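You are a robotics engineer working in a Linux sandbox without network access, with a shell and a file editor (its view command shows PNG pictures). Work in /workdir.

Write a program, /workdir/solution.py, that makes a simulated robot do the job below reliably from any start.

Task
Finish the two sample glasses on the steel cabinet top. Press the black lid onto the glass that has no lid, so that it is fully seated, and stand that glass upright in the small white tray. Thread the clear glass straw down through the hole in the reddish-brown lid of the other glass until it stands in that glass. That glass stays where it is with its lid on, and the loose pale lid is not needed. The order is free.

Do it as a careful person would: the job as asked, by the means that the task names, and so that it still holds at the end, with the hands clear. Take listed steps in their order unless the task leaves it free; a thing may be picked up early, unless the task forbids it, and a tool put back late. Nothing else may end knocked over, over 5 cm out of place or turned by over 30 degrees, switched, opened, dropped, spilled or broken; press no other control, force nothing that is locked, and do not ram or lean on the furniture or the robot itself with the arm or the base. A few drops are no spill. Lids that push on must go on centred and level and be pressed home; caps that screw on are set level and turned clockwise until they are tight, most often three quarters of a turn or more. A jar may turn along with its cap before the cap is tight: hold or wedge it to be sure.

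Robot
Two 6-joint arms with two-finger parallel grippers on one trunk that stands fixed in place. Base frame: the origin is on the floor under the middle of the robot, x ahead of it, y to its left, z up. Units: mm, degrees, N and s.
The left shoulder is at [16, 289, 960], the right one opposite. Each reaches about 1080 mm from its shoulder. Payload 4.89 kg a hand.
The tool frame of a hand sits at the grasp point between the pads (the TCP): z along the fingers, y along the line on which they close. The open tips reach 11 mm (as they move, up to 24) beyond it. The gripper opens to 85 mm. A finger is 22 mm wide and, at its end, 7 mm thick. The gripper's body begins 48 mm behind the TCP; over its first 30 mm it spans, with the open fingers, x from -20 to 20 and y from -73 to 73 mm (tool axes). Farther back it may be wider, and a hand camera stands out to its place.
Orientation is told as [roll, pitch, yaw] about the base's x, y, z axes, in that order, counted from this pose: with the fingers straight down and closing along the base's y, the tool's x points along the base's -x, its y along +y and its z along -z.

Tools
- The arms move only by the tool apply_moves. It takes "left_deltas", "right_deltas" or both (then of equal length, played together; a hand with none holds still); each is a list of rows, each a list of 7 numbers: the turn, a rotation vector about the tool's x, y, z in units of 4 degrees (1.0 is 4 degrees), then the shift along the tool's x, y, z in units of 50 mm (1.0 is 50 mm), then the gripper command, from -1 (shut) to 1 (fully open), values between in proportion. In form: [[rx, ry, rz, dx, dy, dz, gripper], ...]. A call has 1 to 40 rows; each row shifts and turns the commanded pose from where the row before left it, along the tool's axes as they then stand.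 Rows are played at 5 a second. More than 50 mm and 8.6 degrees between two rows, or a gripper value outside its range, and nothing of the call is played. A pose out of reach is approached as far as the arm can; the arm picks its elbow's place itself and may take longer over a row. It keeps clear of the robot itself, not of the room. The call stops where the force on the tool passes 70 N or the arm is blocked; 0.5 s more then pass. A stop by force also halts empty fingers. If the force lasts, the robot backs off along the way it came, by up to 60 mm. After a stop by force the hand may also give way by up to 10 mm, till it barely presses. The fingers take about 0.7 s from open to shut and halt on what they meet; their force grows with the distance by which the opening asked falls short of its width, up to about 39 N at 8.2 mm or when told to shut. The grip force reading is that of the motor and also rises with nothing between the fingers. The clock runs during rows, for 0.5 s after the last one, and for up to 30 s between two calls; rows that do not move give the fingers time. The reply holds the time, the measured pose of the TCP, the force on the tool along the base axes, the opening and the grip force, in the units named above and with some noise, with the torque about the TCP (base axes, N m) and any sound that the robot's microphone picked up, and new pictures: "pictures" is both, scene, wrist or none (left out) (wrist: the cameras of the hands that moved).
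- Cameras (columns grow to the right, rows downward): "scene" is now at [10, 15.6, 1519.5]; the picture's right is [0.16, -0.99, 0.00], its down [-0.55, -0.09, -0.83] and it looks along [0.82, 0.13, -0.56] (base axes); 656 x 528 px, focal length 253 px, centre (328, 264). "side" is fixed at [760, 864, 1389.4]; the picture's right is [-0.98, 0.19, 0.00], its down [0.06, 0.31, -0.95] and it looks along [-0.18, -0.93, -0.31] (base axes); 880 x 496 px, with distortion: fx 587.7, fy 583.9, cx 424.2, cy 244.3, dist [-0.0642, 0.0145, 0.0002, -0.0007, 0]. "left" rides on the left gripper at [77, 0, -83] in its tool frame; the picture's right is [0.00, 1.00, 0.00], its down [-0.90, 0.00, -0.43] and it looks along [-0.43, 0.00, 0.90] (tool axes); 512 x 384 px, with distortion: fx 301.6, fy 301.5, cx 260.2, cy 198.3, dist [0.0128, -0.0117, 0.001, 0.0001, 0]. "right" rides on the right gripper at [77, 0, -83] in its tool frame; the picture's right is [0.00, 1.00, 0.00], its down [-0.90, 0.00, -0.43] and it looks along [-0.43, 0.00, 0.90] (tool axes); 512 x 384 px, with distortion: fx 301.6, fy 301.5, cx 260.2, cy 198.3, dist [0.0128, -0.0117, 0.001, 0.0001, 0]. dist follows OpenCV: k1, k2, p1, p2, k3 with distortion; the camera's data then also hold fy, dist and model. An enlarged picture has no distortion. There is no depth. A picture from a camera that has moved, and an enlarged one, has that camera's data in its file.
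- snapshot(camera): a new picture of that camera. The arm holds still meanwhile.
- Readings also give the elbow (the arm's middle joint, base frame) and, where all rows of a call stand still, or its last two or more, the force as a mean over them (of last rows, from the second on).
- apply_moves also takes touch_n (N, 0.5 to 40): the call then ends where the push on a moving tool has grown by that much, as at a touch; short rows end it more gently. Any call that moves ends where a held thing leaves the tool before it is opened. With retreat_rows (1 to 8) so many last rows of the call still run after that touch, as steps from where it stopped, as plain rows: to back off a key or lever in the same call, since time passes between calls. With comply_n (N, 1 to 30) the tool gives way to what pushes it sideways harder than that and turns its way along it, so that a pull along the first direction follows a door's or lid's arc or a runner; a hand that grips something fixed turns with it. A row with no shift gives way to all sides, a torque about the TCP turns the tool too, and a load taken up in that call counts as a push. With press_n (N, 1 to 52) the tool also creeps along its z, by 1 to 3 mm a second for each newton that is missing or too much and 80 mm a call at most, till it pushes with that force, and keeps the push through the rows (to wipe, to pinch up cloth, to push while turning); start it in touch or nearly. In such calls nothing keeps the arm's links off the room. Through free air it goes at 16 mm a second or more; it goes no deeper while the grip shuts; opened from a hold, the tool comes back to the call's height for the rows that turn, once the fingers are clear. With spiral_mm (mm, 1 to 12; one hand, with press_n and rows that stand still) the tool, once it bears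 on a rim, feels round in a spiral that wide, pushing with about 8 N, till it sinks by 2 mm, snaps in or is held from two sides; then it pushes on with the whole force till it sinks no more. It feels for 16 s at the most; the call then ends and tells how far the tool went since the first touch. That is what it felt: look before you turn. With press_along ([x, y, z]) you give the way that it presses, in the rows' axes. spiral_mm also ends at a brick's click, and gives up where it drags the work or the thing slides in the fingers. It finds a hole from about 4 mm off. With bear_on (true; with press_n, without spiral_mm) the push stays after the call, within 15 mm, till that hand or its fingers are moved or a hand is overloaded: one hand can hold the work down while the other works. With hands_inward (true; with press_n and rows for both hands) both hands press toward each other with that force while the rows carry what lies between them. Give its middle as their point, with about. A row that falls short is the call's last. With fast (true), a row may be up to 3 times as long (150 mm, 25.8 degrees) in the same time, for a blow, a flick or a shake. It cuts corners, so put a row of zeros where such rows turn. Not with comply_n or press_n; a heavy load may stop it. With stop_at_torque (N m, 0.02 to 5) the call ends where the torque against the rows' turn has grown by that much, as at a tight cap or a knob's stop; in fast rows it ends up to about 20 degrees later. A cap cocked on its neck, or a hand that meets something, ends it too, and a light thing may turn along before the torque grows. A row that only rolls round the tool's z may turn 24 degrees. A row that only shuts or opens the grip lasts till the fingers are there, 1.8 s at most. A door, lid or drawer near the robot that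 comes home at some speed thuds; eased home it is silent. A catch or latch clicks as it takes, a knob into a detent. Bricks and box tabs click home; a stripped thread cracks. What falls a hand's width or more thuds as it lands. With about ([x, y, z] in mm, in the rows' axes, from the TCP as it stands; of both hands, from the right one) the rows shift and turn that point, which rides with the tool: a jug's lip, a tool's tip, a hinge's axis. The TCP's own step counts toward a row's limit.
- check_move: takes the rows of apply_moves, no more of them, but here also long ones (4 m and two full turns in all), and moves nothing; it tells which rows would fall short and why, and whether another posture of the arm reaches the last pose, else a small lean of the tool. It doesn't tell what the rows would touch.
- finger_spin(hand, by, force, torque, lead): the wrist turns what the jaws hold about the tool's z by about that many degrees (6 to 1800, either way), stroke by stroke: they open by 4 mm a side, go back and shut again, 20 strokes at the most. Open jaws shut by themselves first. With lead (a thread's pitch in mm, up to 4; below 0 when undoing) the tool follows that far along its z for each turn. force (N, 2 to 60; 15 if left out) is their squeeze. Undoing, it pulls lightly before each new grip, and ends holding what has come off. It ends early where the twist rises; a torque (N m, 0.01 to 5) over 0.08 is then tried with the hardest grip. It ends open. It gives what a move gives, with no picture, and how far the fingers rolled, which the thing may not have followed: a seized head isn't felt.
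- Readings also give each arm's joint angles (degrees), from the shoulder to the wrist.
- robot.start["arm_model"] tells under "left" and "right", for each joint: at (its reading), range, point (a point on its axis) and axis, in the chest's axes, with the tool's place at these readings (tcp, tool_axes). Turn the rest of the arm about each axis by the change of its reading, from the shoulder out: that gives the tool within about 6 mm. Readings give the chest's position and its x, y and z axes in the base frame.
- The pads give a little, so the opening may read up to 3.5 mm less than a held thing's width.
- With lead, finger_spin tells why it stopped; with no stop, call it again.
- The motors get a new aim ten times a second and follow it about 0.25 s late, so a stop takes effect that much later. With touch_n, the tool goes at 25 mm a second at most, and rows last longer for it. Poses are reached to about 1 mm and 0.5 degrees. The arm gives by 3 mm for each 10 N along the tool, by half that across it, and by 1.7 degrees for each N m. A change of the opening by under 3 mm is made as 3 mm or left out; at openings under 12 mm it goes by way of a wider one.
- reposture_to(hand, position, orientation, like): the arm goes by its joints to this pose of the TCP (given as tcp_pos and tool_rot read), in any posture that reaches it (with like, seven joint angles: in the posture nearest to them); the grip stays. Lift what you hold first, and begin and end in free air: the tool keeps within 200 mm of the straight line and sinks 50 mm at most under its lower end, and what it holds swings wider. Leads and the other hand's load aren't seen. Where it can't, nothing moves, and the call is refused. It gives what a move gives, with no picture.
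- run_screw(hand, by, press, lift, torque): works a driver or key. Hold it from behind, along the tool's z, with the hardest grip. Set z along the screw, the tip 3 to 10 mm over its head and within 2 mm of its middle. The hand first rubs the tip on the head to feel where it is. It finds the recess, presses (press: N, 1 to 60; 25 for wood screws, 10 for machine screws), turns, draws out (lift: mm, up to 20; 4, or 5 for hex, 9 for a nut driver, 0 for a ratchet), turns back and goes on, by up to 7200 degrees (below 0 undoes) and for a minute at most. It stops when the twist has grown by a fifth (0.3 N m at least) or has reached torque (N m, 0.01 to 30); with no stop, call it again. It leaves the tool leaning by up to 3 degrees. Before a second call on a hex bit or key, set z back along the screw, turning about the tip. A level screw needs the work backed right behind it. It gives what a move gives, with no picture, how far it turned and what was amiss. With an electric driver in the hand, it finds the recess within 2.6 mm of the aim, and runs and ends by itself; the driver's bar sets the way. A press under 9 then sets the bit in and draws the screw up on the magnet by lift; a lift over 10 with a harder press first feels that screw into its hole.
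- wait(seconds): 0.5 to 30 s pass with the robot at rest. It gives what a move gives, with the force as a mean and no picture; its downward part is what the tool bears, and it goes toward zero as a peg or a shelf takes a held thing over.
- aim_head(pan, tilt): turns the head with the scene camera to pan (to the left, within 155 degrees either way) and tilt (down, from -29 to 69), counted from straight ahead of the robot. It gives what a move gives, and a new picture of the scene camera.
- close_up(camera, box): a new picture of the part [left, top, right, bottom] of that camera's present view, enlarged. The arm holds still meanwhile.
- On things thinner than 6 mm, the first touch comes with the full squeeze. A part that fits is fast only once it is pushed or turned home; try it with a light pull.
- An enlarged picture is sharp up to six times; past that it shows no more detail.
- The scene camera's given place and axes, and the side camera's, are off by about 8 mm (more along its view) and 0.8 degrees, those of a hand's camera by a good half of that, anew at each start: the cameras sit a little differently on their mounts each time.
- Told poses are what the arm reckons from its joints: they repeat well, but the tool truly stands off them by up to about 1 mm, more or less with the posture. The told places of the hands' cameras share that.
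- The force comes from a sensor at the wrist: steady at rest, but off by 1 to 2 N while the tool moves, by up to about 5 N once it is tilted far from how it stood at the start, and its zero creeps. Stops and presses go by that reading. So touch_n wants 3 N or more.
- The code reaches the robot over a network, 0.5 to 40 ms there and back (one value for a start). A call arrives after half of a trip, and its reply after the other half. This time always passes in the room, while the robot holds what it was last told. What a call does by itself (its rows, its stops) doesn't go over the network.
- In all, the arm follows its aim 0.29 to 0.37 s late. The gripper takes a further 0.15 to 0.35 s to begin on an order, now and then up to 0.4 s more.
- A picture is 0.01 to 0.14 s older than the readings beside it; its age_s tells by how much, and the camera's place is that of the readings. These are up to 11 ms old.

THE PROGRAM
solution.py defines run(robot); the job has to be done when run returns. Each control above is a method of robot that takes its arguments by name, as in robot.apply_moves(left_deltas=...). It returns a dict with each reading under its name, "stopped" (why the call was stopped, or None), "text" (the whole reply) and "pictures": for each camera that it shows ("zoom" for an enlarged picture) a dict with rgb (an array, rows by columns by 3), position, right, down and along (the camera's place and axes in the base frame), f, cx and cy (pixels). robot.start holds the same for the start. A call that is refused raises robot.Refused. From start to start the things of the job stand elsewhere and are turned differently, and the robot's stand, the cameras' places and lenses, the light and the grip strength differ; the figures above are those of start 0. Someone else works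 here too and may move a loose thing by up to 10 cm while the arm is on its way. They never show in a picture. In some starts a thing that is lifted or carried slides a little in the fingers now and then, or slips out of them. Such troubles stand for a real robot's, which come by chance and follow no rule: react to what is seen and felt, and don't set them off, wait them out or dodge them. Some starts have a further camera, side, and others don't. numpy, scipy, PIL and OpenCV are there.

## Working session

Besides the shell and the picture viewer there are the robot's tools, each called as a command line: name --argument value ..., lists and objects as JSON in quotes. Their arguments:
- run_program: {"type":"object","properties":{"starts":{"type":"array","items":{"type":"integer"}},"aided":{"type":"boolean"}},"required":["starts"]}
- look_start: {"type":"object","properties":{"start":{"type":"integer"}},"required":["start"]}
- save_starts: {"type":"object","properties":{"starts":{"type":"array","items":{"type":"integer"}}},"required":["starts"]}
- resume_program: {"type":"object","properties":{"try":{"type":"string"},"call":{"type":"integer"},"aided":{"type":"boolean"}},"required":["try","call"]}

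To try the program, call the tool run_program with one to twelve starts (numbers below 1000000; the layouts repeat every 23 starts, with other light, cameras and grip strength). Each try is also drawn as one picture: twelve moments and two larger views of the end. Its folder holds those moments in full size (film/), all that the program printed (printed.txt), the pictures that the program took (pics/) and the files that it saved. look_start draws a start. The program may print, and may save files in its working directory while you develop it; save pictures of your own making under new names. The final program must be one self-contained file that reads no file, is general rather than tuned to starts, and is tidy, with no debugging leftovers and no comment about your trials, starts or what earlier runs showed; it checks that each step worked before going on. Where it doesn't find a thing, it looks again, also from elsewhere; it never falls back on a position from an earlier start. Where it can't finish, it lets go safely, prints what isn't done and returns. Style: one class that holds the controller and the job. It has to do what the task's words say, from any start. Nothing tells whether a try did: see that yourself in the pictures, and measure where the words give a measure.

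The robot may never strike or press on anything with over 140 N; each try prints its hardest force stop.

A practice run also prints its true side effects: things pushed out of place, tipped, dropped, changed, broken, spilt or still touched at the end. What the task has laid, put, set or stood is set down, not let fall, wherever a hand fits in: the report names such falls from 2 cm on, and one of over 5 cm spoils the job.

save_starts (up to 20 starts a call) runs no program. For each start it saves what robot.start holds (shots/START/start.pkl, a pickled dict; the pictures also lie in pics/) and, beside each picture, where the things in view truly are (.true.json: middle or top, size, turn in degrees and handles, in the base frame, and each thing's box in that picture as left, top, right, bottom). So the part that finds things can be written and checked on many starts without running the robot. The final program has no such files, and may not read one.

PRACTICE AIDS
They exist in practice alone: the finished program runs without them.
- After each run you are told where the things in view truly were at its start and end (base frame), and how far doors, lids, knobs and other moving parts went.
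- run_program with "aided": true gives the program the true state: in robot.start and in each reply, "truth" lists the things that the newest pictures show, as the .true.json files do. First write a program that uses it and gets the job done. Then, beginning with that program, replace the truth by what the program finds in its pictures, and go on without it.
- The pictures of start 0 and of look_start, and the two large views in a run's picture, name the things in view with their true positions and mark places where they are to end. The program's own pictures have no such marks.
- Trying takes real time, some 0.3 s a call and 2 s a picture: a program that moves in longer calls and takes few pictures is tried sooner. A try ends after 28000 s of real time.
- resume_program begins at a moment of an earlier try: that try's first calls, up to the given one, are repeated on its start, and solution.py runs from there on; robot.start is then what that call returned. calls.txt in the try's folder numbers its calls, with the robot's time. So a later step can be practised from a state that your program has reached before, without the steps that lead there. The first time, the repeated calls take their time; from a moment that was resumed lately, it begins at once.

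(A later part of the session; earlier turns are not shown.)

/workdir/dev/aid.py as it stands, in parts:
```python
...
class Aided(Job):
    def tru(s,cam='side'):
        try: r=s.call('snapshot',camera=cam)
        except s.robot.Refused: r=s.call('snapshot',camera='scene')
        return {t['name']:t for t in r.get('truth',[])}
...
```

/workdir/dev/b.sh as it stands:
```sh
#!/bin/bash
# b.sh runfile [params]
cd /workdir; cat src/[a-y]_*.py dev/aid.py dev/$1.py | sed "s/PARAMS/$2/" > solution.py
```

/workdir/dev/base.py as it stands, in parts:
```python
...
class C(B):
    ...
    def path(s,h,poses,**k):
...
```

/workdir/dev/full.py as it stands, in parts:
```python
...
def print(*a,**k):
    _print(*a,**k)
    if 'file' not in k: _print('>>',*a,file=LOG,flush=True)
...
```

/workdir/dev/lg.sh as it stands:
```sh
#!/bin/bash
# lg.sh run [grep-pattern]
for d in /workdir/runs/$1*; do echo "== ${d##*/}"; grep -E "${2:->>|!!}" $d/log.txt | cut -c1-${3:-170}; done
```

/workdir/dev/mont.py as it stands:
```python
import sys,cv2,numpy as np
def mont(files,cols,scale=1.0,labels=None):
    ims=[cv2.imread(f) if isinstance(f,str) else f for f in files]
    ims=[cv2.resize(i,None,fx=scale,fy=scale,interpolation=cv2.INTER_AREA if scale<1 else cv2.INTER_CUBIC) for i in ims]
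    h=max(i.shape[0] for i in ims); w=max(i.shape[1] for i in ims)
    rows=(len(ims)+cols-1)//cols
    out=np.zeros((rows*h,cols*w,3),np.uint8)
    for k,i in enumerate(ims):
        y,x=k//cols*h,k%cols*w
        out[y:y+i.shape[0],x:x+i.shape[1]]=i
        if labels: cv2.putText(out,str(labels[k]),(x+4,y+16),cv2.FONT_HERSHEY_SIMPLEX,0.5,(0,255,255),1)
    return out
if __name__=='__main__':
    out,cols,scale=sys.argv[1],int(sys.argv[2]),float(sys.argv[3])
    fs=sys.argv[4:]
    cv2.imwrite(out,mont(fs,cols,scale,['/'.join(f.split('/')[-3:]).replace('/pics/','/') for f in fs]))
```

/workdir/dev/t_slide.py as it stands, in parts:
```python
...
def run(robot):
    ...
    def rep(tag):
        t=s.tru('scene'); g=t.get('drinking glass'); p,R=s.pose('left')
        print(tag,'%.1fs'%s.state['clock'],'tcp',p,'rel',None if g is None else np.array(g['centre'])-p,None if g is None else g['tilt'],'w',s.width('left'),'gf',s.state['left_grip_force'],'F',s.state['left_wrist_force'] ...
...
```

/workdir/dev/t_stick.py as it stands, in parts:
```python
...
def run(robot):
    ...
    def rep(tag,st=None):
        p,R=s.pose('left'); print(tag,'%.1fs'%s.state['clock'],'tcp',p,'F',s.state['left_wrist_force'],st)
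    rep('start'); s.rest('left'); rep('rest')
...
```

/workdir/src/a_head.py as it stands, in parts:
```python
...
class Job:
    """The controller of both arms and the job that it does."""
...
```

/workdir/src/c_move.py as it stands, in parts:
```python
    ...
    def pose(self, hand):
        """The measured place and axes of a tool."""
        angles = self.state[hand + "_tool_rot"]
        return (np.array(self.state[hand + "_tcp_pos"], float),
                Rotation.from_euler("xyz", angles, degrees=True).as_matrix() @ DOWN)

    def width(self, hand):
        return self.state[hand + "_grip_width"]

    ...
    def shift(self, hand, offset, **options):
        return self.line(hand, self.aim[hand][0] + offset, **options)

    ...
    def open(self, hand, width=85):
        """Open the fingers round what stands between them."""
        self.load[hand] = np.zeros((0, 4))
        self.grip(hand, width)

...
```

```bash
cd /workdir; P='>>|!!|stood|borne|clasped|rim|twist|sunk|pressed|tray|spot glass'; dev/lg.sh 115_start47 "$P" 200 | head -24; dev/lg.sh 115_start0 "$P|spot cap" 200 | head -22;  dev/lg.sh 115_start53 "$P" 150 | sed -n '16,60p'
```

```text
== 115_start47
  6 5s spot tray scene [648.83 -28.2   42.  ] 0.92
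 47 69s spot tray scene [656.5  -13.16  42.  ] 0.91
 47 69s spot glass scene [501.32 146.14 914.44] 0.65
 52 81s spot glass left [499.32 147.25 914.44] 0.82
 63 96s spot tray right [655.52 -12.29  42.  ] 0.63
 71 108s spot glass left [499.34 147.26 914.44] 0.83
 78 120s clasped 67.7
 85 129s borne 10.6
 86 130s stood -0.34 67.7
 94 140s spot glass right [521.21 158.67 914.44] 0.51
 96 143s clasped 67.7
 99 145s rim [ 522.53  159.35 1059.44] 0.42
102 151s rim [ 521.39  161.2  1059.44] 0.38
140 258s twist -0.4 -0.5 -1.0 -1.2 -1.2 -1.3 -1.3 -1.3 -1.2 -1.0 -1.0 -1.3 -1.3 -1.8 -2.1 -2.6 [-3.21  2.1   0.  ]
145 264s sunk 3.0
158 283s !! heard: snap
190 329s pressed [-1.54 -1.44 -1.44 -1.44] True
195 335s spot tray right [656.73 -11.96  42.  ] 0.62
199 340s spot glass right [ 518.22  160.86 1083.44] 0.61
200 341s !! heard: thud
>> stand_in_tray: the left hand missed the glass
208 355s spot tray scene [656.43 -13.1   42.  ] 0.91
211 360s spot tray right [655.8 -12.7  42. ] 0.74
== 115_start0
  6 6s spot cap scene [464.67  27.18 933.  ] 0.35
  6 6s spot tray scene [824.79 165.97  77.  ] 0.83
 48 78s spot cap scene [461.73  32.49 930.86] 0.33
 48 78s spot tray scene [828.67 169.8   77.  ] 0.85
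 48 78s spot glass scene [619.77 217.57 910.86] 0.53
 53 90s spot glass left [619.37 215.73 910.86] 0.69
 70 116s spot tray right [833.06 167.24  76.  ] 0.65
 73 122s spot cap right [458.45  33.55 940.86] 0.81
 78 130s spot glass left [623.78 220.29 910.86] 0.7
 84 142s clasped 67.2
 91 153s borne 12.5
 92 154s stood -0.46 67.2
 96 161s spot glass right [575.8  161.37 910.86] 0.47
 98 163s clasped 67.2
101 166s rim [ 576.26  160.52 1055.86] 0.35
104 172s rim [ 577.27  158.55 1055.86] 0.36
108 176s spot cap right [459.54  34.53 940.86] 0.6
147 299s twist -0.4 -0.5 -0.4 -0.4 -0.5 -0.5 -0.5 -0.5 -0.3 -0.5 -0.5 -0.4 -0.5 -0.5 -0.5 -0.5 -0.5 -0.5 -0.4 -0.4 -0.5 [0.32 5.12 0.  ]
152 305s sunk 0.6
>> cap_glass: the cap does not start into the glass
>> clearing up: the right hand finds no free way to [458.  34. 976.]
143 265s sunk 3.5
160 289s !! heard: snap
187 328s pressed [-1.92 -1.92 -2.02 -1.82] True
192 335s spot tray right [874.46  45.35 100.  ] 0.67
196 340s spot glass right [ 515.24  120.83 1083.42] 0.57
198 344s clasped 74.5
207 362s borne 8.1
208 362s stood -0.32 74.5
211 370s tray again [-1.17 -0.55  0.  ] 0.75
215 377s borne 8.1
216 377s stood 3.58 74.5
221 388s spot glass left [ 876.48   44.24 1083.42] 0.9
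224 390s spot tray left [872.41  45.75  99.  ] 0.4
227 396s spot tray scene [860.77  42.97  98.  ] 0.77
230 403s spot tray left [894.75  38.33  45.  ] 0.36
233 409s spot tray scene [674.48 379.79 134.  ] 0.48
236 415s spot tray left [685.38 391.1  135.  ] 0.53
236 415s in tray [380.4  110.13]
>> stand_in_tray: the glass does not stand in the tray
239 419s spot tray scene [674.49 380.   135.  ] 0.48
242 426s spot tray right [664.91 384.03  45.  ] 0.47
247 440s spot glass left [ 875.74   43.44 1083.42] 0.88
254 451s spot glass left [ 875.25   42.98 1083.42] 0.84
261 464s clasped 74.5
268 477s borne 8.4
269 478s stood -4.12 74.5
272 485s tray again [-12.12  -4.71   0.  ] 0.44
276 492s borne 8.2
277 493s stood -4.02 74.5
282 503s spot glass left [ 660.76  384.73 1083.42] 0.82
285 505s spot tray left [676.2  414.78  31.  ] 0.42
288 511s spot tray scene [872.84  44.95 100.  ] 0.83
291 519s spot tray left [873.98  44.85 100.  ] 0.61
291 519s in tray [371.74 150.96]
>> stand_in_tray: the glass does not stand in the tray
294 525s spot tray scene [872.74  44.94 100.  ] 0.86
297 531s spot tray right [873.79  45.11 100.  ] 0.65
302 544s spot glass left [ 660.32  383.6  1083.42] 0.76
309 558s spot glass left [ 660.7   384.46 1083.42] 0.83
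316 569s clasped 74.5
323 582s borne 7.0
324 582s stood -0.12 74.5
327 590s tray again [ 10.17  38.13 -32.  ] 0.55
330 594s tray again [ -3.56 -11.88  -3.  ] 0.62
334 601s borne 7.2
```

```bash
cd /workdir; P='>>|!!|stood|clasped|tray|spot glass'; dev/lg.sh 115_start56 "$P" 150 | sed -n '10,36p';  dev/lg.sh 115_start57 "$P" 150 | sed -n '10,36p'; dev/lg.sh 115_start6 "$P" 150 | sed -n '10,36p'; ls runs/115_start56/pics | tail -5; ls runs/111_start47/pics | tail -3
```

```text
 97 166s spot glass right [579.36 120.03 914.62] 0.5
 99 169s clasped 67.2
166 312s !! heard: snap
197 357s spot tray right [823.58 159.51 100.  ] 0.71
201 362s spot glass right [ 575.68  123.11 1083.62] 0.6
203 366s clasped 74.8
213 383s stood -0.02 74.8
216 390s tray again [-0.14 -0.83  0.  ] 0.78
221 398s stood 3.78 74.8
226 408s spot glass left [ 824.99  159.79 1083.62] 0.92
229 409s spot tray left [799.74 254.46  39.  ] 0.41
232 414s spot tray scene [811.81 156.81  99.  ] 0.76
235 420s spot tray left [822.16 160.75  99.  ] 0.38
238 425s spot tray scene [618.11 414.84  45.  ] 0.48
241 429s spot tray left [628.01 424.67  46.  ] 0.54
241 429s in tray [ 53.71 325.7 ]
>> stand_in_tray: the glass does not stand in the tray
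244 433s spot tray scene [639.12 415.11 135.  ] 0.47
248 441s spot tray right [650.08 420.07 135.  ] 0.48
253 454s spot glass left [ 824.95  160.2  1083.62] 0.9
260 466s spot glass left [ 824.93  160.31 1083.62] 0.88
268 478s clasped 74.5
276 494s stood -4.02 74.5
279 501s tray again [50.1  58.68 -3.  ] 0.31
282 507s tray again [-23.79  -3.62 -90.  ] 0.39
>> stand_in_tray: the tray is no longer in its place
289 522s stood -4.12 74.5
 90 150s spot glass right [535.12 101.24 913.84] 0.43
 96 157s clasped 67.1
163 301s !! heard: snap
192 343s spot tray right [674.56 267.56  30.  ] 0.71
196 347s spot glass right [ 534.75  104.14 1082.84] 0.57
199 351s clasped 74.9
209 368s stood -0.54 74.9
212 375s tray again [-0.9  0.8  0. ] 0.81
217 383s stood 3.36 74.9
222 393s spot glass left [ 674.44  266.79 1082.84] 0.89
225 394s spot tray left [673.77 267.98  30.  ] 0.51
225 394s in tray [0.02 1.36]
>> Done.
 98 157s spot glass right [598.4  122.3  913.92] 0.44
100 160s clasped 67.5
158 297s !! heard: snap
196 353s spot tray right [904.78 219.86  80.  ] 0.83
200 358s spot glass right [ 599.03  119.85 1082.92] 0.61
202 362s clasped 74.9
213 380s stood -0.32 74.9
216 387s tray again [-9.08  3.24  0.  ] 0.69
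221 395s stood 3.58 74.9
226 406s spot glass left [ 905.27  218.48 1082.92] 0.93
229 408s spot tray left [905.65 220.77  80.  ] 0.53
229 408s in tray [2.32 0.03]
>> Done.
478_zoom.png
487_zoom.json
487_zoom.png
488_zoom.json
488_zoom.png
990_zoom.png
995_zoom.json
995_zoom.png
```

```bash
cd /workdir; sed -n '108,130p' runs/115_start0/calls.txt | tr '\n' ';'; cat > dev/pic.py <<'E'
import glob,sys,cv2,os; sys.path.insert(0,'/workdir/dev')
from mont import mont
# pic.py run:call,call ... 
ims=[];lab=[]
for a in sys.argv[1:]:
    r,ks=a.split(':'); d=glob.glob(f'/workdir/runs/{r}')[0]
    fs=sorted(glob.glob(d+'/pics/*_zoom.png'),key=lambda f:int(os.path.basename(f).split('_')[0])); calls=[l.split() for l in open(d+'/calls.txt') if 'close_up' in l][-len(fs):]
    m={int(c[0]):f for c,f in zip(calls,fs)}
    for k in map(int,ks.split(',')):
        k=max(x for x in m if x<=k); ims.append(cv2.resize(cv2.imread(m[k]),(512,384))); lab.append(f'{r} {k}')
cv2.imwrite('/tmp/m1.png',mont(ims,min(4,len(ims)),.95,lab))
E
python dev/pic.py '115_start47:94,199,208' '115_start56:201'
cat > dev/t_a.py <<'E'
Job.note=lambda s,*a:None
Job.read_cameras=lambda s,st:None
Job.read_arm_model=lambda s,st:None
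def run(robot):
    s=Aided(robot); s.jaws={'left':1.,'right':1.}
    def rep(tag):
        t=s.tru('scene'); g=t.get('drinking glass'); p,R=s.pose('left')
        print(tag,'tcp',p,'glass',g and g['centre'],g and g['tilt'],'F',s.state['left_wrist_force'],s.width('left'))
    rep('start')
    for i in range(10):
        s.shift('left',[-.6,.6,4]); rep('up')
E
dev/b.sh t_a
```

```text
108 176.4 s close_up;109 179.5 s apply_moves;110 181.3 s apply_moves;111 182.9 s apply_moves;112 186.5 s apply_moves;113 187.3 s apply_moves;114 188.1 s apply_moves;115 188.9 s apply_moves;116 189.7 s apply_moves;117 191.5 s apply_moves;118 193.1 s apply_moves;119 193.3 s check_move;120 197.5 s apply_moves;121 198.3 s apply_moves;122 199.1 s apply_moves;123 204.5 s apply_moves;124 205.3 s apply_moves;125 207.9 s apply_moves;126 208.7 s apply_moves;127 210.7 s apply_moves;128 215.1 s apply_moves;129 219.4 s apply_moves;130 223.8 s apply_moves;
```

resume_program --try "115_start47" --call 199 --aided true

```text
start 47: the program ran to its end; ended at 348 s after 21 calls; force stops 0; side effects: glass is still touched; black lid is still touched; picture: runs/116_start47/film.png
truly, at the start (base frame, mm): drinking glass middle [501.0, 147.0, 985.0], turned 151.0 degrees; white weighing tray top [655.0, -12.0, 913.0], turned 43.0 degrees; glass straw middle [595.0, -148.0, 915.0], turned 164.0 degrees; dark-lidded drinking glass middle [821.0, -176.0, 985.0], turned -171.0 degrees; black plastic lid middle [495.0, 0.0, 927.0], turned -45.0 degrees
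truly, at the end (base frame, mm): drinking glass middle [478.0, 175.0, 1007.0], turned 110.0 degrees; white weighing tray top [655.0, -12.0, 913.0], turned 43.0 degrees; glass straw middle [595.0, -148.0, 915.0], turned 164.0 degrees; dark-lidded drinking glass middle [821.0, -176.0, 985.0], turned -171.0 degrees; black plastic lid middle [512.0, 166.0, 1081.0], turned 127.0 degrees; weighing tray middle [655.0, -12.0, 917.0], turned 43.0 degrees; top supply cabinet drawer middle [654.0, 124.0, 779.0], slid to 0.0 (shut 0.0, open 475.0); bamboo lid middle [888.0, -17.0, 919.0], turned -45.0 degrees; dark bamboo lid middle [821.0, -176.0, 1058.0], turned -171.0 degrees
truly, parts that move: top supply cabinet drawer slides from 0 (shut) to 475 (open) mm: 0 at the start, 0 to 0 on the way, 0 at the end; second supply cabinet drawer slides from 0 (shut) to 475 (open) mm: 0 at the start, 0 to 0 on the way, 0 at the end
start tcp [ 524.   159.  1022.3] glass [518.0, 161.0, 985.0] 0 F [-1.8, 0.2, 1.4] 85.2
up tcp [ 523.   159.9 1025.9] glass [518.0, 161.0, 985.0] 0 F [-1.8, 0.0, 0.4] 85.2
up tcp [ 523.   159.7 1030.2] glass [518.0, 161.0, 985.0] 0 F [-2.2, 0.0, 0.7] 85.2
up tcp [ 522.   160.8 1034. ] glass [514.0, 162.0, 986.0] 2 F [-2.3, 0.1, -0.6] 85.2
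up tcp [ 522.1  160.5 1038.2] glass [508.0, 164.0, 988.0] 7 F [-1.4, 0.6, -0.3] 85.2
up tcp [ 521.   161.9 1042. ] glass [500.0, 167.0, 990.0] 12 F [-1.6, -0.4, -0.2] 85.2
up tcp [ 519.9  162.1 1046.2] glass [481.0, 172.0, 991.0] 25 F [-1.9, 0.7, -0.6] 85.2
up tcp [ 520.1  163.  1049.6] glass [481.0, 173.0, 995.0] 25 F [-2.0, 0.0, -0.8] 85.2
up tcp [ 519.   163.9 1053.8] glass [480.0, 174.0, 999.0] 25 F [-2.1, -0.1, -1.1] 85.2
up tcp [ 518.1  164.1 1057.5] glass [479.0, 174.0, 1003.0] 25 F [-1.8, 0.5, -1.1] 85.2
up tcp [ 517.6  164.6 1062. ] glass [478.0, 175.0, 1007.0] 25 F [-2.0, 0.1, -0.9] 85.2
```

View /tmp/m1.png

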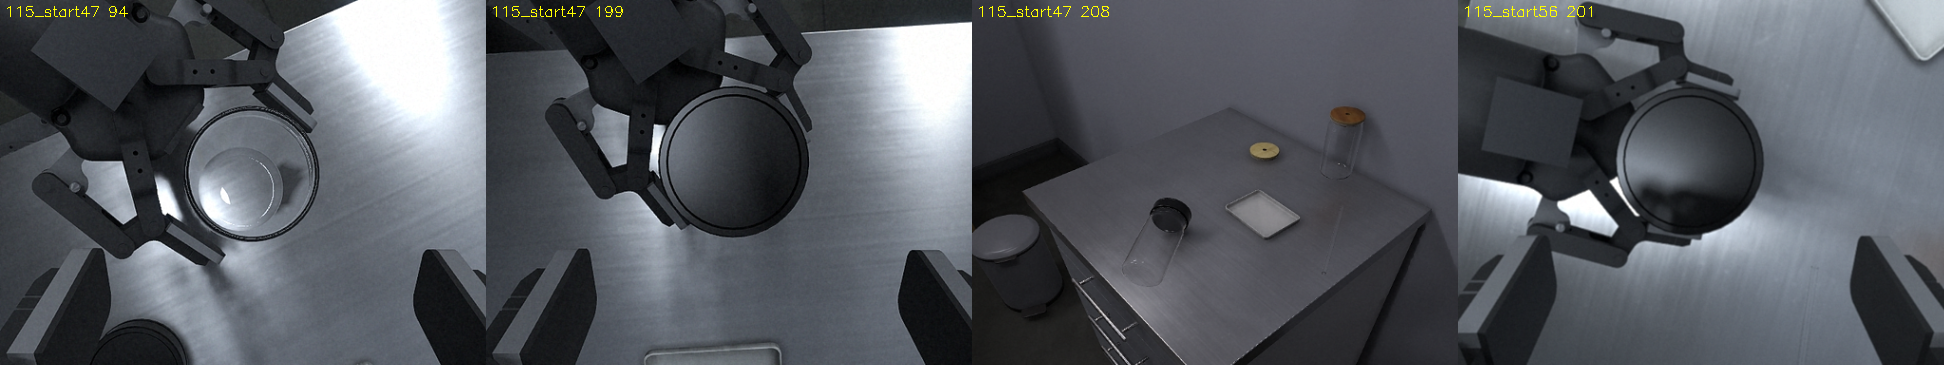

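```bash
cd /workdir; cat > dev/t_a.py <<'E'
Job.note=lambda s,*a:None
Job.read_cameras=lambda s,st:None
Job.read_arm_model=lambda s,st:None
def run(robot):
    s=Aided(robot); s.jaws={'left':-1.,'right':-1.}
    t=s.tru('right'); p,R=s.pose('right')
    print('tcp',p,s.state['right_tool_rot'],s.width('right'),s.state['right_grip_force'])
    for k in ('drinking glass','black plastic lid'): print(t.get(k))
    print(s.pose('left')[0])
E
dev/b.sh t_a
```

```text
(no output)
```

resume_program --try "115_start0" --call 120 --aided true

```text
start 0: the program ran to its end; ended at 197 s after 1 calls; force stops 0; side effects: glass is still touched; black lid is still touched; picture: runs/117_start0/film.png
truly, at the start (base frame, mm): drinking glass middle [620.0, 218.0, 985.0], turned 93.0 degrees; white weighing tray top [831.0, 170.0, 913.0], turned -104.0 degrees; glass straw middle [578.0, -61.0, 915.0], turned 103.0 degrees; dark-lidded drinking glass middle [711.0, -165.0, 985.0], turned -178.0 degrees; black plastic lid middle [460.0, 35.0, 927.0], turned -45.0 degrees; dark bamboo lid middle [711.0, -165.0, 1058.0], turned -178.0 degrees
truly, at the end (base frame, mm): drinking glass middle [577.0, 161.0, 985.0], turned 48.0 degrees; white weighing tray top [831.0, 170.0, 913.0], turned -104.0 degrees; glass straw middle [578.0, -61.0, 915.0], turned 103.0 degrees; dark-lidded drinking glass middle [711.0, -165.0, 985.0], turned -178.0 degrees; black plastic lid middle [575.0, 159.0, 1110.0], turned -95.0 degrees; top supply cabinet drawer middle [619.0, 159.0, 779.0], slid to 0.0 (shut 0.0, open 475.0); weighing tray middle [831.0, 170.0, 917.0], turned -104.0 degrees; bamboo lid middle [882.0, 47.0, 919.0], turned -45.0 degrees; dark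 bamboo lid middle [711.0, -165.0, 1058.0], turned -178.0 degrees; second supply cabinet drawer middle [619.0, 159.0, 635.0], slid to 0.0 (shut 0.0, open 475.0)
truly, parts that move: top supply cabinet drawer slides from 0 (shut) to 475 (open) mm: 0 at the start, 0 to 0 on the way, 0 at the end; second supply cabinet drawer slides from 0 (shut) to 475 (open) mm: 0 at the start, 0 to 0 on the way, 0 at the end
tcp [ 575.6  161.4 1118. ] [-0.1, 0.1, 60.1] 74.4 38.1
{'name': 'drinking glass', 'centre': [577.0, 161.0, 985.0], 'size': [72.0, 70.0, 148.0], 'yaw': 48.0, 'tilt': 0, 'foot_top_z': [911.0, 1059.0]}
{'name': 'black plastic lid', 'centre': [575.0, 159.0, 1110.0], 'size': [75.0, 75.0, 33.0], 'yaw': -95.0, 'tilt': 0, 'foot_top_z': [1094.0, 1127.0]}
[ 578.8  161.  1017.8]
```

```bash
cd /workdir; ls; ls src dev; wc -l src/*.py; cat src/a_head.py; cat dev/b.sh; cat dev/full.py
```

```text
dev
pics
runs
shots
solution.py
src
start0
dev:
aid.py
b.sh
base.py
ds.py
e1.py
ed.py
full.py
h1.py
h2.py
h3.py
h4.py
l1.py
l2.py
l3.py
l4.py
l5.py
lg.sh
m.png
mk.sh
mont.py
off.py
p1.py
p2.py
p3.py
p4.py
p5.py
p6.py
pic.py
pl.py
r1.py
r2.py
r3.py
r4.py
r5.py
summ.py
t_a.py
t_slide.py
t_stick.py
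tab.py
tables.json
top.py
v1.py
v2.py
v3.py
v4.py
v5.py
v6.py

src:
a_head.py
b_kin.py
c_move.py
d_look.py
d_see.py
d_survey.py
e_cap.py
g_straw.py
h_work.py
  101 src/a_head.py
  132 src/b_kin.py
  190 src/c_move.py
   86 src/d_look.py
  292 src/d_see.py
  135 src/d_survey.py
  313 src/e_cap.py
  171 src/g_straw.py
   56 src/h_work.py
 1476 total
"""Cap the open glass and stand it in the tray; thread the straw into the lidded glass."""
import itertools
import re

import cv2
import numpy as np
from scipy import ndimage, optimize
from scipy.spatial.transform import Rotation

HANDS = ("left", "right")
UP = np.array([0.0, 0.0, 1.0])
DOWN = np.diag([-1.0, 1.0, -1.0])
MIRROR = np.array([1.0, -1.0, 1.0])

# Sizes of the work (mm).
TABLE, CABINET = 911.0, (618.0, 600.0)
AHEAD = np.array([640.0, 40.0, TABLE + 40])
GLASS_RADIUS, GLASS_HEIGHT = 36.0, 148.0
CAP_RADIUS, CAP_HEIGHT, PLUG_LENGTH = 37.5, 33.0, 9.0
CAPPED_HEIGHT = GLASS_HEIGHT + CAP_HEIGHT - PLUG_LENGTH
LID_RADIUS, LID_TOP, HOLE_RADIUS = 35.0, 154.0, 4.85
TRAY_SIZE, TRAY_HEIGHT, TRAY_FLOOR = (125.0, 95.0), 12.0, 4.0
STRAW_LENGTH, STRAW_RADIUS = 200.0, 4.0
GLASS_FLOOR, FINGER_WIDTH = 4.0, 22.0

# Where things are held: heights of the TCP over their feet, and the tool's lean for the glass. The capped glass is
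# held by its cap, so that it stays upright if the grip gives.
GLASS_GRIP, CAPPED_GRIP, GRIP_LEAN = 109.0, 148.0, 70.0
CAP_GRIP, STRAW_GRIP = 27.0, 20.0
PLUG = np.array([0.0, 0.0, CAP_GRIP])

# The glass is carried this low, round all that lies about; only the tray's rim is passed higher.
CARRY, OVER_RIM = 12.0, 29.0

# For each thing: the height looked at, the camera's distance, and the least score that counts as seen.
SIGHTS = {"jar": (LID_TOP, 280, 0.2), "spare": (12, 300, 0.08), "cap": (CAP_HEIGHT, 230, 0.55),
          "glass": (GLASS_HEIGHT, 220, 0.45), "tray": (TRAY_HEIGHT, 330, 0.42), "straw": (STRAW_RADIUS, 300, 0.3)}


class Trouble(Exception):
    """A step did not work out."""


class NoWay(Trouble):
    """There is no room for a move; nothing was moved."""


def other_than(hand):
    return HANDS[hand == "left"]


def skew(a, b):
    """The angle, 0 to 90 degrees, between lines of two headings."""
    return np.abs((a - b + 90) % 180 - 90)


def turn(axis, degrees):
    """Rotation matrix about a unit vector."""
    return Rotation.from_rotvec(np.radians(degrees) * np.asarray(axis, float)).as_matrix()


def attitude(yaw, lean=0.0, roll=0.0):
    """Tool axes: fingers down, leant `lean` toward the heading `yaw`, rolled about themselves."""
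    return turn(UP, yaw) @ turn([0, 1, 0], -lean) @ DOWN @ turn(UP, roll)


def heading(degrees):
    """Level unit vector."""
    return np.array([np.cos(np.radians(degrees)), np.sin(np.radians(degrees)), 0.0])


def unit(vector):
    return vector / np.linalg.norm(vector, axis=-1, keepdims=True)


def at_height(point, z):
    return np.array([point[0], point[1], z], float)


def apart(a, b):
    """Level distance between two points."""
    return float(np.hypot(a[0] - b[0], a[1] - b[1]))


class Job:
    """The controller of both arms and the job that it does."""

    def __init__(self, robot):
        self.robot = robot
        self.state = robot.start
        self.rng = np.random.default_rng(0)
        self.aim = {hand: self.pose(hand) for hand in HANDS}
        self.jaws = {hand: 1.0 for hand in HANDS}
        self.load = {hand: np.zeros((0, 4)) for hand in HANDS}
        self.way_out, self.taken_from = {}, {}
        self.things, self.ruled_out = {}, {name: [] for name in SIGHTS}
        self.top, self.corners = TABLE, None
        self.surveyed = self.snapped = self.capped = False
        self.read_arm_model(robot.start)
        self.read_cameras(robot.start)

#!/bin/bash
# b.sh runfile [params]
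cd /workdir; cat src/[a-y]_*.py dev/aid.py dev/$1.py | sed "s/PARAMS/$2/" > solution.py
LOG=open('log.txt','w')
def _note(s,*a):
    print('%3d %.0fs'%(s.ncall,s.state['clock']),*[round(float(x),2) if isinstance(x,(float,np.floating)) else x for x in a],file=LOG,flush=True)
Job.note=_note; Job.ncall=0
_call=Job.call
def _c(s,name,**k):
    s.ncall+=1; r=_call(s,name,**k)
    for l in r['text'].split('\n'):
        if 'heard' in l or 'leant' in l or ('stopped' in l and 'as much as was asked' not in l): s.note('!!',l[:150])
    return r
Job.call=_c
_print=print
def print(*a,**k):
    _print(*a,**k)
    if 'file' not in k: _print('>>',*a,file=LOG,flush=True)
def run(robot):
    Job(robot).work()
```

```bash
cd /workdir; cat src/e_cap.py
```

```text
    # ------------------------------------------------------------------ the glass

    @staticmethod
    def drum(axes, foot, radius, height):
        """Small spheres, in tool axes, round an upright cylinder whose foot lies at `foot` from the TCP."""
        points = [foot + (radius - 5) * heading(a) + z * UP
                  for a in range(0, 360, 45) for z in np.linspace(5, height - 5, 2 + int(height // 70))]
        return np.column_stack([np.array(points) @ axes, np.full(len(points), 5.0)])

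    def side_grip(self, spot, yaw):
        """The tool pose that holds the glass standing at a spot."""
        height, depth = (CAPPED_GRIP, -3) if self.capped else (GLASS_GRIP, 3)
        return at_height(spot, self.top + height) + depth * heading(yaw), attitude(yaw, GRIP_LEAN)

    def grip_heading(self):
        return np.degrees(np.arctan2(*self.aim["left"][1][1::-1, 2]))

    def clasp_glass(self):
        """Shut the left hand, which lies open round the glass or just before it, on the glass."""
        spot, yaw = self.things["glass"], self.grip_heading()
        place, axes = self.side_grip(spot, yaw)
        self.way_out["left"] = -95 * heading(yaw)
        self.line("left", place, axes, step=10)
        self.settle("left", place, axes, within=1.0)
        height, widths = (CAPPED_HEIGHT, (70, 79)) if self.capped else (GLASS_HEIGHT, (62, 75))
        self.hold("left", "glass", self.drum(axes, at_height(spot, self.top) - place, GLASS_RADIUS, height), *widths)
        self.note("clasped", self.width("left"))

    def take_glass(self):
        """Take hold of the glass from the side with the left hand."""
        checked = None
        for _ in range(4):
            spot = self.locate("glass", HANDS)
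            self.park("right")
            self.grip("left", 85)
            grips = [(yaw, *self.side_grip(spot, yaw)) for yaw in range(-135, 91, 5)]
            options = [(0, [(place - 95 * heading(yaw), axes), (place, axes)]) for yaw, place, axes in grips]
            self.travel("left", *self.best_of("left", options, ignore=("glass",))[0])
            seen, score = self.spot_round(self.photo("left"), spot, 110, "glass")
            ahead, aside = (seen - spot)[:2] @ turn(UP, self.grip_heading())[:2, :2]
            self.note("side", ahead, aside, score)
            in_place = not self.capped and score > 0.2 and abs(aside) < 7 and -15 < ahead < 28
            if in_place or (checked is not None and apart(spot, checked) < 5):
                return self.clasp_glass()
            checked = spot
        raise Trouble("the glass does not keep still")

    def room_for_cap(self, left):
        """The right hand's room for picking up the cap while the left hand stands at a pose."""
        yaws, spot = range(-180, 180, 30), at_height(self.things["cap"], self.top + CAP_GRIP)
        room = np.min([self.room("right", [spot + z * UP] * len(yaws), [attitude(yaw) for yaw in yaws],
                                 ("cap", "table"), left, width=85)[1] for z in (0, 60)], 0)
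        return max(room[first:first + 4].min() for first in range(len(yaws) - 3))

    def elbow_room(self, spot):
        """How much room there is to spare round the glass if it stands at a spot."""
        posts = self.posts(())
        margins = np.where(posts[:, 3] > self.top + 25, 85, GLASS_RADIUS)
        return min(np.min(np.linalg.norm(posts[:, :2] - spot[:2], axis=1) - posts[:, 2] - margins), self.inside(spot) - 60)

    def work_place(self):
        """The left hand's pose with the glass on a free spot where both hands have room."""
        spots, options = [], []
        for x, y in itertools.product(range(380, 760, 20), range(-160, 320, 20)):
            spot = np.array([x, y, self.top])
            gap = self.elbow_room(spot)
            if gap > 10 and apart(spot, self.base) < 790:
                way = apart(spot, self.aim["left"][0]) + apart(spot, self.things["tray"])
                spots.append((way / 80 + apart(spot, [480, 100]) / 40 - min(gap, 40) / 5, spot))
        for (cost, spot), yaw in itertools.product(sorted(spots, key=lambda option: option[0])[:80:2], range(-90, 16, 15)):
            place, axes = self.side_grip(spot, yaw)
            cost += abs(yaw + 40) / 15 + 2 * max(0, 20 - self.room_for_cap((place, axes)))
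            options.append((cost, [(place, axes), (place + 40 * UP, axes), (place - 95 * heading(yaw), axes)]))
        return self.best_of("left", options, enough=12, ignore=("arm",), width=85, load=np.zeros((0, 4)))[0]

    def carry_glass(self, place, axes):
        """Take the held glass, low and upright, to where the hand has this pose, till it stands there."""
        del self.way_out["left"]
        self.shift("left", CARRY * UP, step=8)
        self.travel("left", place + CARRY * UP, axes, level=True, ignore=("table",))
        self.stand_glass()

    def stand_glass(self):
        """Lower the held glass till it stands."""
        if not self.lower("left", 2 * OVER_RIM):
            raise Trouble("the glass finds nothing to stand on")
        self.way_out["left"] = -95 * heading(self.grip_heading())
        self.note("stood", self.aim["left"][0][2] - self.side_grip(AHEAD, 0)[0][2], self.width("left"))

    def leave_glass(self):
        """Open the left hand, which stays round the standing glass."""
        self.things["glass"] = self.pose("left")[0]
        self.way_out["left"] = -95 * heading(self.grip_heading())
        self.open("left")

    def regrip_glass(self):
        """Let go of the glass, see how deep it stands between the fingers and take a fresh hold of it."""
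        self.leave_glass()
        guess, along = self.things["glass"], heading(self.grip_heading())
        target = at_height(guess, self.top + (CAPPED_HEIGHT if self.capped else GLASS_HEIGHT))
        spot = self.spot("glass", [self.photo(self.view(["right"], target, 210), target, 90)], guess, 30, doubt=0.5)
        if spot is None or apart(spot, guess) > 22:
            raise Trouble("the glass does not stand in the left hand")
        self.things["glass"] = guess + (spot - guess) @ along * along
        self.clasp_glass()
        return spot

    def beside_tray(self, tray):
        """The left hand's pose with the glass on a free spot from which it can go straight into the tray."""
        options = []
        for bearing, yaw in itertools.product(range(0, 360, 20), range(-130, 91, 10)):
            spot = at_height(tray, self.top) + 125 * heading(bearing)
            (beside, axes), (within, _) = self.side_grip(spot, yaw), self.side_grip(tray, yaw)
            if self.elbow_room(spot) > -10:
                hindrance = 18 - self.room_along("left", [self.aim["left"], (beside, axes)], ignore=("table", "arm"))
                cost = (apart(beside, self.aim["left"][0]) / 40 + abs(yaw - self.grip_heading()) / 20
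                        + max(0, 10 - self.elbow_room(spot)) + max(0, hindrance) / 4)
                options.append((cost, [(beside, axes), (within, axes), (within - 95 * heading(yaw), axes)]))
        return self.best_of("left", options, width=85, load=np.zeros((0, 4)))[0]

    def pass_rim(self, tray):
        """Lift the glass from beside the tray into it. The way slopes, so a glass that has slid down is felt."""
        start, within = self.aim["left"][0], self.side_grip(tray, self.grip_heading())[0]
        del self.way_out["left"]
        self.shift("left", OVER_RIM * UP, step=8)
        if self.line("left", at_height(within, start[2] + TRAY_HEIGHT + 7), step=5, touch_n=4):
            trouble = "the glass touched something on its way into the tray"
        elif not self.tray_in_place(tray):
            trouble = "the tray is no longer in its place"
        else:
            return self.stand_glass()
        self.shift("left", 20 * UP, step=8)
        self.line("left", at_height(start, self.aim["left"][0][2]), step=12)
        raise Trouble(trouble)

    def stand_in_tray(self):
        """Stand the capped glass in the middle of the tray."""
        tray = self.locate("tray")
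        if self.idle("left"):
            self.take_glass()
        else:
            self.regrip_glass()
        self.park("right")
        if apart(self.aim["left"][0], tray) > 110:
            place, axes = self.beside_tray(tray)
            self.carry_glass(place, axes)
            if self.aim["left"][0][2] > place[2] + 5:
                self.leave_glass()
                self.things["glass"] += 3 * heading(self.grip_heading())
                self.clasp_glass()
        self.pass_rim(tray)
        self.leave_glass()
        self.withdraw("left")
        glass, tray = self.locate("glass", HANDS), self.locate("tray", HANDS)
        offset = np.abs((glass - tray)[:2] @ turn(UP, tray[2])[:2, :2])
        self.note("in tray", offset)
        if (offset > np.array(TRAY_SIZE) / 2 - GLASS_RADIUS - 3).any():
            raise Trouble("the glass does not stand in the tray")

    def tray_in_place(self, tray):
        """Whether the tray, partly hidden by the hovering glass, shows where it was."""
        target = at_height(tray, self.top + TRAY_HEIGHT)
        for camera in ("scene", "right"):
            if camera == "right":
                self.view([camera], target, 380, (45, 55))
            place, score = self.spot_tray(self.photo(camera, target, 170), tray, 125)
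            self.note("tray again", place - tray, score)
            if score > 0.3 and apart(place, tray) < 22:
                return True
        return False

    # ------------------------------------------------------------------ the cap

    def measure_rim(self, guess):
        """The middle of the glass's rim from two opposite views, in which the camera's errors cancel."""
        rim = at_height(guess, self.top + GLASS_HEIGHT - 1)
        options = [(0, [(rim + 95 * UP, attitude(yaw + part)) for part in (0, 90, 180)]) for yaw in range(-180, 1, 15)]
        found = []
        for pose in self.best_of("right", options)[::2]:
            self.travel("right", *pose)
            middle, roundness = self.concentric(self.photo("right", rim, 55), rim, rim[2], 28, 39)
            self.note("rim", middle, roundness)
            found.append(middle)
            if roundness < 0.1 or apart(middle, found[0]) > 5:
                raise Trouble("the glass's rim was not seen")
        return np.mean(found, 0) + UP

    def take_cap(self):
        """Pick the cap up from above with the right hand, centred between the fingers both ways."""
        hand, height = "right", self.top + CAP_GRIP
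        self.grip(hand, 85)
        for _ in range(4):
            spot = at_height(self.things["cap"], height)
            options = [(0, [(spot + 60 * UP, attitude(yaw)), (spot, attitude(yaw)), (spot, attitude(yaw + swing))])
                       for yaw in range(-180, 180, 15) for swing in (90, -90)]
            above, first, second = self.best_of(hand, options, ignore=("cap", "table"))
            self.travel(hand, *above)
            seen = self.spot("cap", [self.photo(hand)], spot, 30, doubt=0.7)
            if seen is not None and apart(seen, spot) < 3.5:
                break
            self.locate("cap")
        else:
            raise Trouble("the cap does not keep still")
        self.way_out[hand] = 60 * UP
        if self.line(hand, *first, step=5, touch_n=5):
            raise Trouble("the fingers met the cap")
        self.grip(hand, 0)
        self.grip(hand, 85)
        self.line(hand, *second)
        self.settle(hand, *second)
        self.hold(hand, "cap", self.drum(second[1], -CAP_GRIP * UP, CAP_RADIUS, CAP_HEIGHT), 72, 78)

    def twist_cap(self, rim, yaw):
        """Work the cap's plug into the glass: set on slightly tilted, it finds its way in under a light, steady twist."""
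        hand, centre = "right", rim.copy()

        def go(height, yaw, tilt, aside=1.0, **options):
            axes = attitude(yaw) @ turn([1, 0, 0], tilt)
            return self.line(hand, centre + height * UP + aside * heading(yaw + 90) - axes @ PLUG, axes, about=PLUG, **options)

        def level():
            place, axes = self.pose(hand)
            return (place + axes @ PLUG)[2] - rim[2]

        go(30, yaw, 1.2, -2.5)
        for step in (1.5, 0.5):
            go(level() + 3, yaw, 1.2, -2.5)
            if not go(-8, yaw, 1.2, -2.5, step=step, touch_n=3):
                raise Trouble("the cap did not meet the glass")
        met = level()
        height = met - 1.5
        go(height, yaw, 1.2, -2.5)
        go(height, yaw, 1.2, step=0.5)
        log = []
        for stroke in range(20):
            force = np.array(self.state[hand + "_wrist_force"])
            centre[:2] += 0.15 * (force + 3 * heading(yaw + 90))[:2]
            height += 0.27 * (force[2] - 4)
            yaw -= 7.5
            go(height, yaw, max(0.5, 1.2 - stroke / 19), degrees=0.4)
            log.append(round(level(), 1))
            if stroke >= 13 and level() < met - 2.0:
                break
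        self.note("twist", round(met, 1), *log, centre - rim)
        go(height, yaw + 4, 0, degrees=1)
        for _ in range(12):
            centre[:2] += 0.15 * np.array(self.state[hand + "_wrist_force"][:2])
            height -= 3
            if go(height, yaw + 4, 0, step=1.5) or self.state[hand + "_wrist_force"][2] > 18:
                break
        sunk = met - level()
        go(level() - 1, yaw + 4, 0)
        self.note("sunk", sunk)
        return sunk

    def press(self, spot, force):
        """Press straight down with the shut fingers of the right hand; tells the height of their tips under load."""
        hand, tips = "right", self.finger_tips(0) * UP
        self.line(hand, spot + tips, step=12)
        self.shift(hand, -25 * UP, step=2, touch_n=4)
        for _ in range(12):
            lacking = force - self.state[hand + "_wrist_force"][2]
            if lacking < 0 or self.shift(hand, -min(6, 2 + lacking / 3) * UP, step=2):
                break
        height = (self.pose(hand)[0] - tips)[2]
        self.line(hand, spot + tips, step=10)
        return height

    def press_home(self, spot):
        """Press the started cap home, in the middle and round its edge, and feel that it sits level and fully down."""
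        self.grip("right", 0)
        above = at_height(spot, self.top + GLASS_HEIGHT + CAP_HEIGHT + 5)
        for _ in range(2):
            self.press(above, 50)
            heights = np.array([self.press(above + 22 * heading(a), 50) for a in (0, 180, 90, 270)])
            heights -= self.top + CAPPED_HEIGHT
            self.note("pressed", heights, self.snapped)
            if np.ptp(heights) < 1.2 and heights.mean() < (4.5 if self.snapped else 3):
                return self.withdraw("right")
        raise Trouble("the cap is not fully seated")

    def start_cap(self):
        """The left hand holds the glass on a free spot while the right one sets the cap into it; tells that spot."""
        for name in ("straw", "tray", "cap"):
            self.locate(name)
        self.take_glass()
        self.carry_glass(*self.work_place())
        rim = self.measure_rim(self.regrip_glass())
        self.take_cap()
        self.withdraw("right")
        hover = rim + (CAP_GRIP + 35) * UP
        options = [(abs(yaw - 60) / 10, [(hover - 30 * UP, attitude(yaw - part)) for part in (0, 75, 150)])
                   for yaw in range(-30, 181, 15)]
        axes = self.best_of("right", options, enough=10, least=-12, load=np.zeros((0, 4)))[0][1]
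        self.travel("right", hover, axes, level=True)
        self.way_out["right"], self.snapped = 45 * UP, False
        if self.twist_cap(rim, np.degrees(np.arctan2(-axes[0, 1], axes[1, 1]))) < 2.2:
            raise Trouble("the cap does not start into the glass")
        spot = self.pose("right")[0]
        self.open("right")
        self.shift("right", 40 * UP, step=12)
        self.capped = True
        return spot

    def cap_glass(self):
        """Put the cap on the glass, unless it is there already, and press it home."""
        if not self.capped:
            return self.press_home(self.start_cap())
        above = at_height(self.locate("glass"), self.top + CAPPED_HEIGHT + 70)
        self.travel("right", *self.best_of("right", [(0, [(above, attitude(yaw))]) for yaw in range(-180, 180, 15)])[0])
        self.way_out["right"] = 45 * UP
        self.press_home(above)
```

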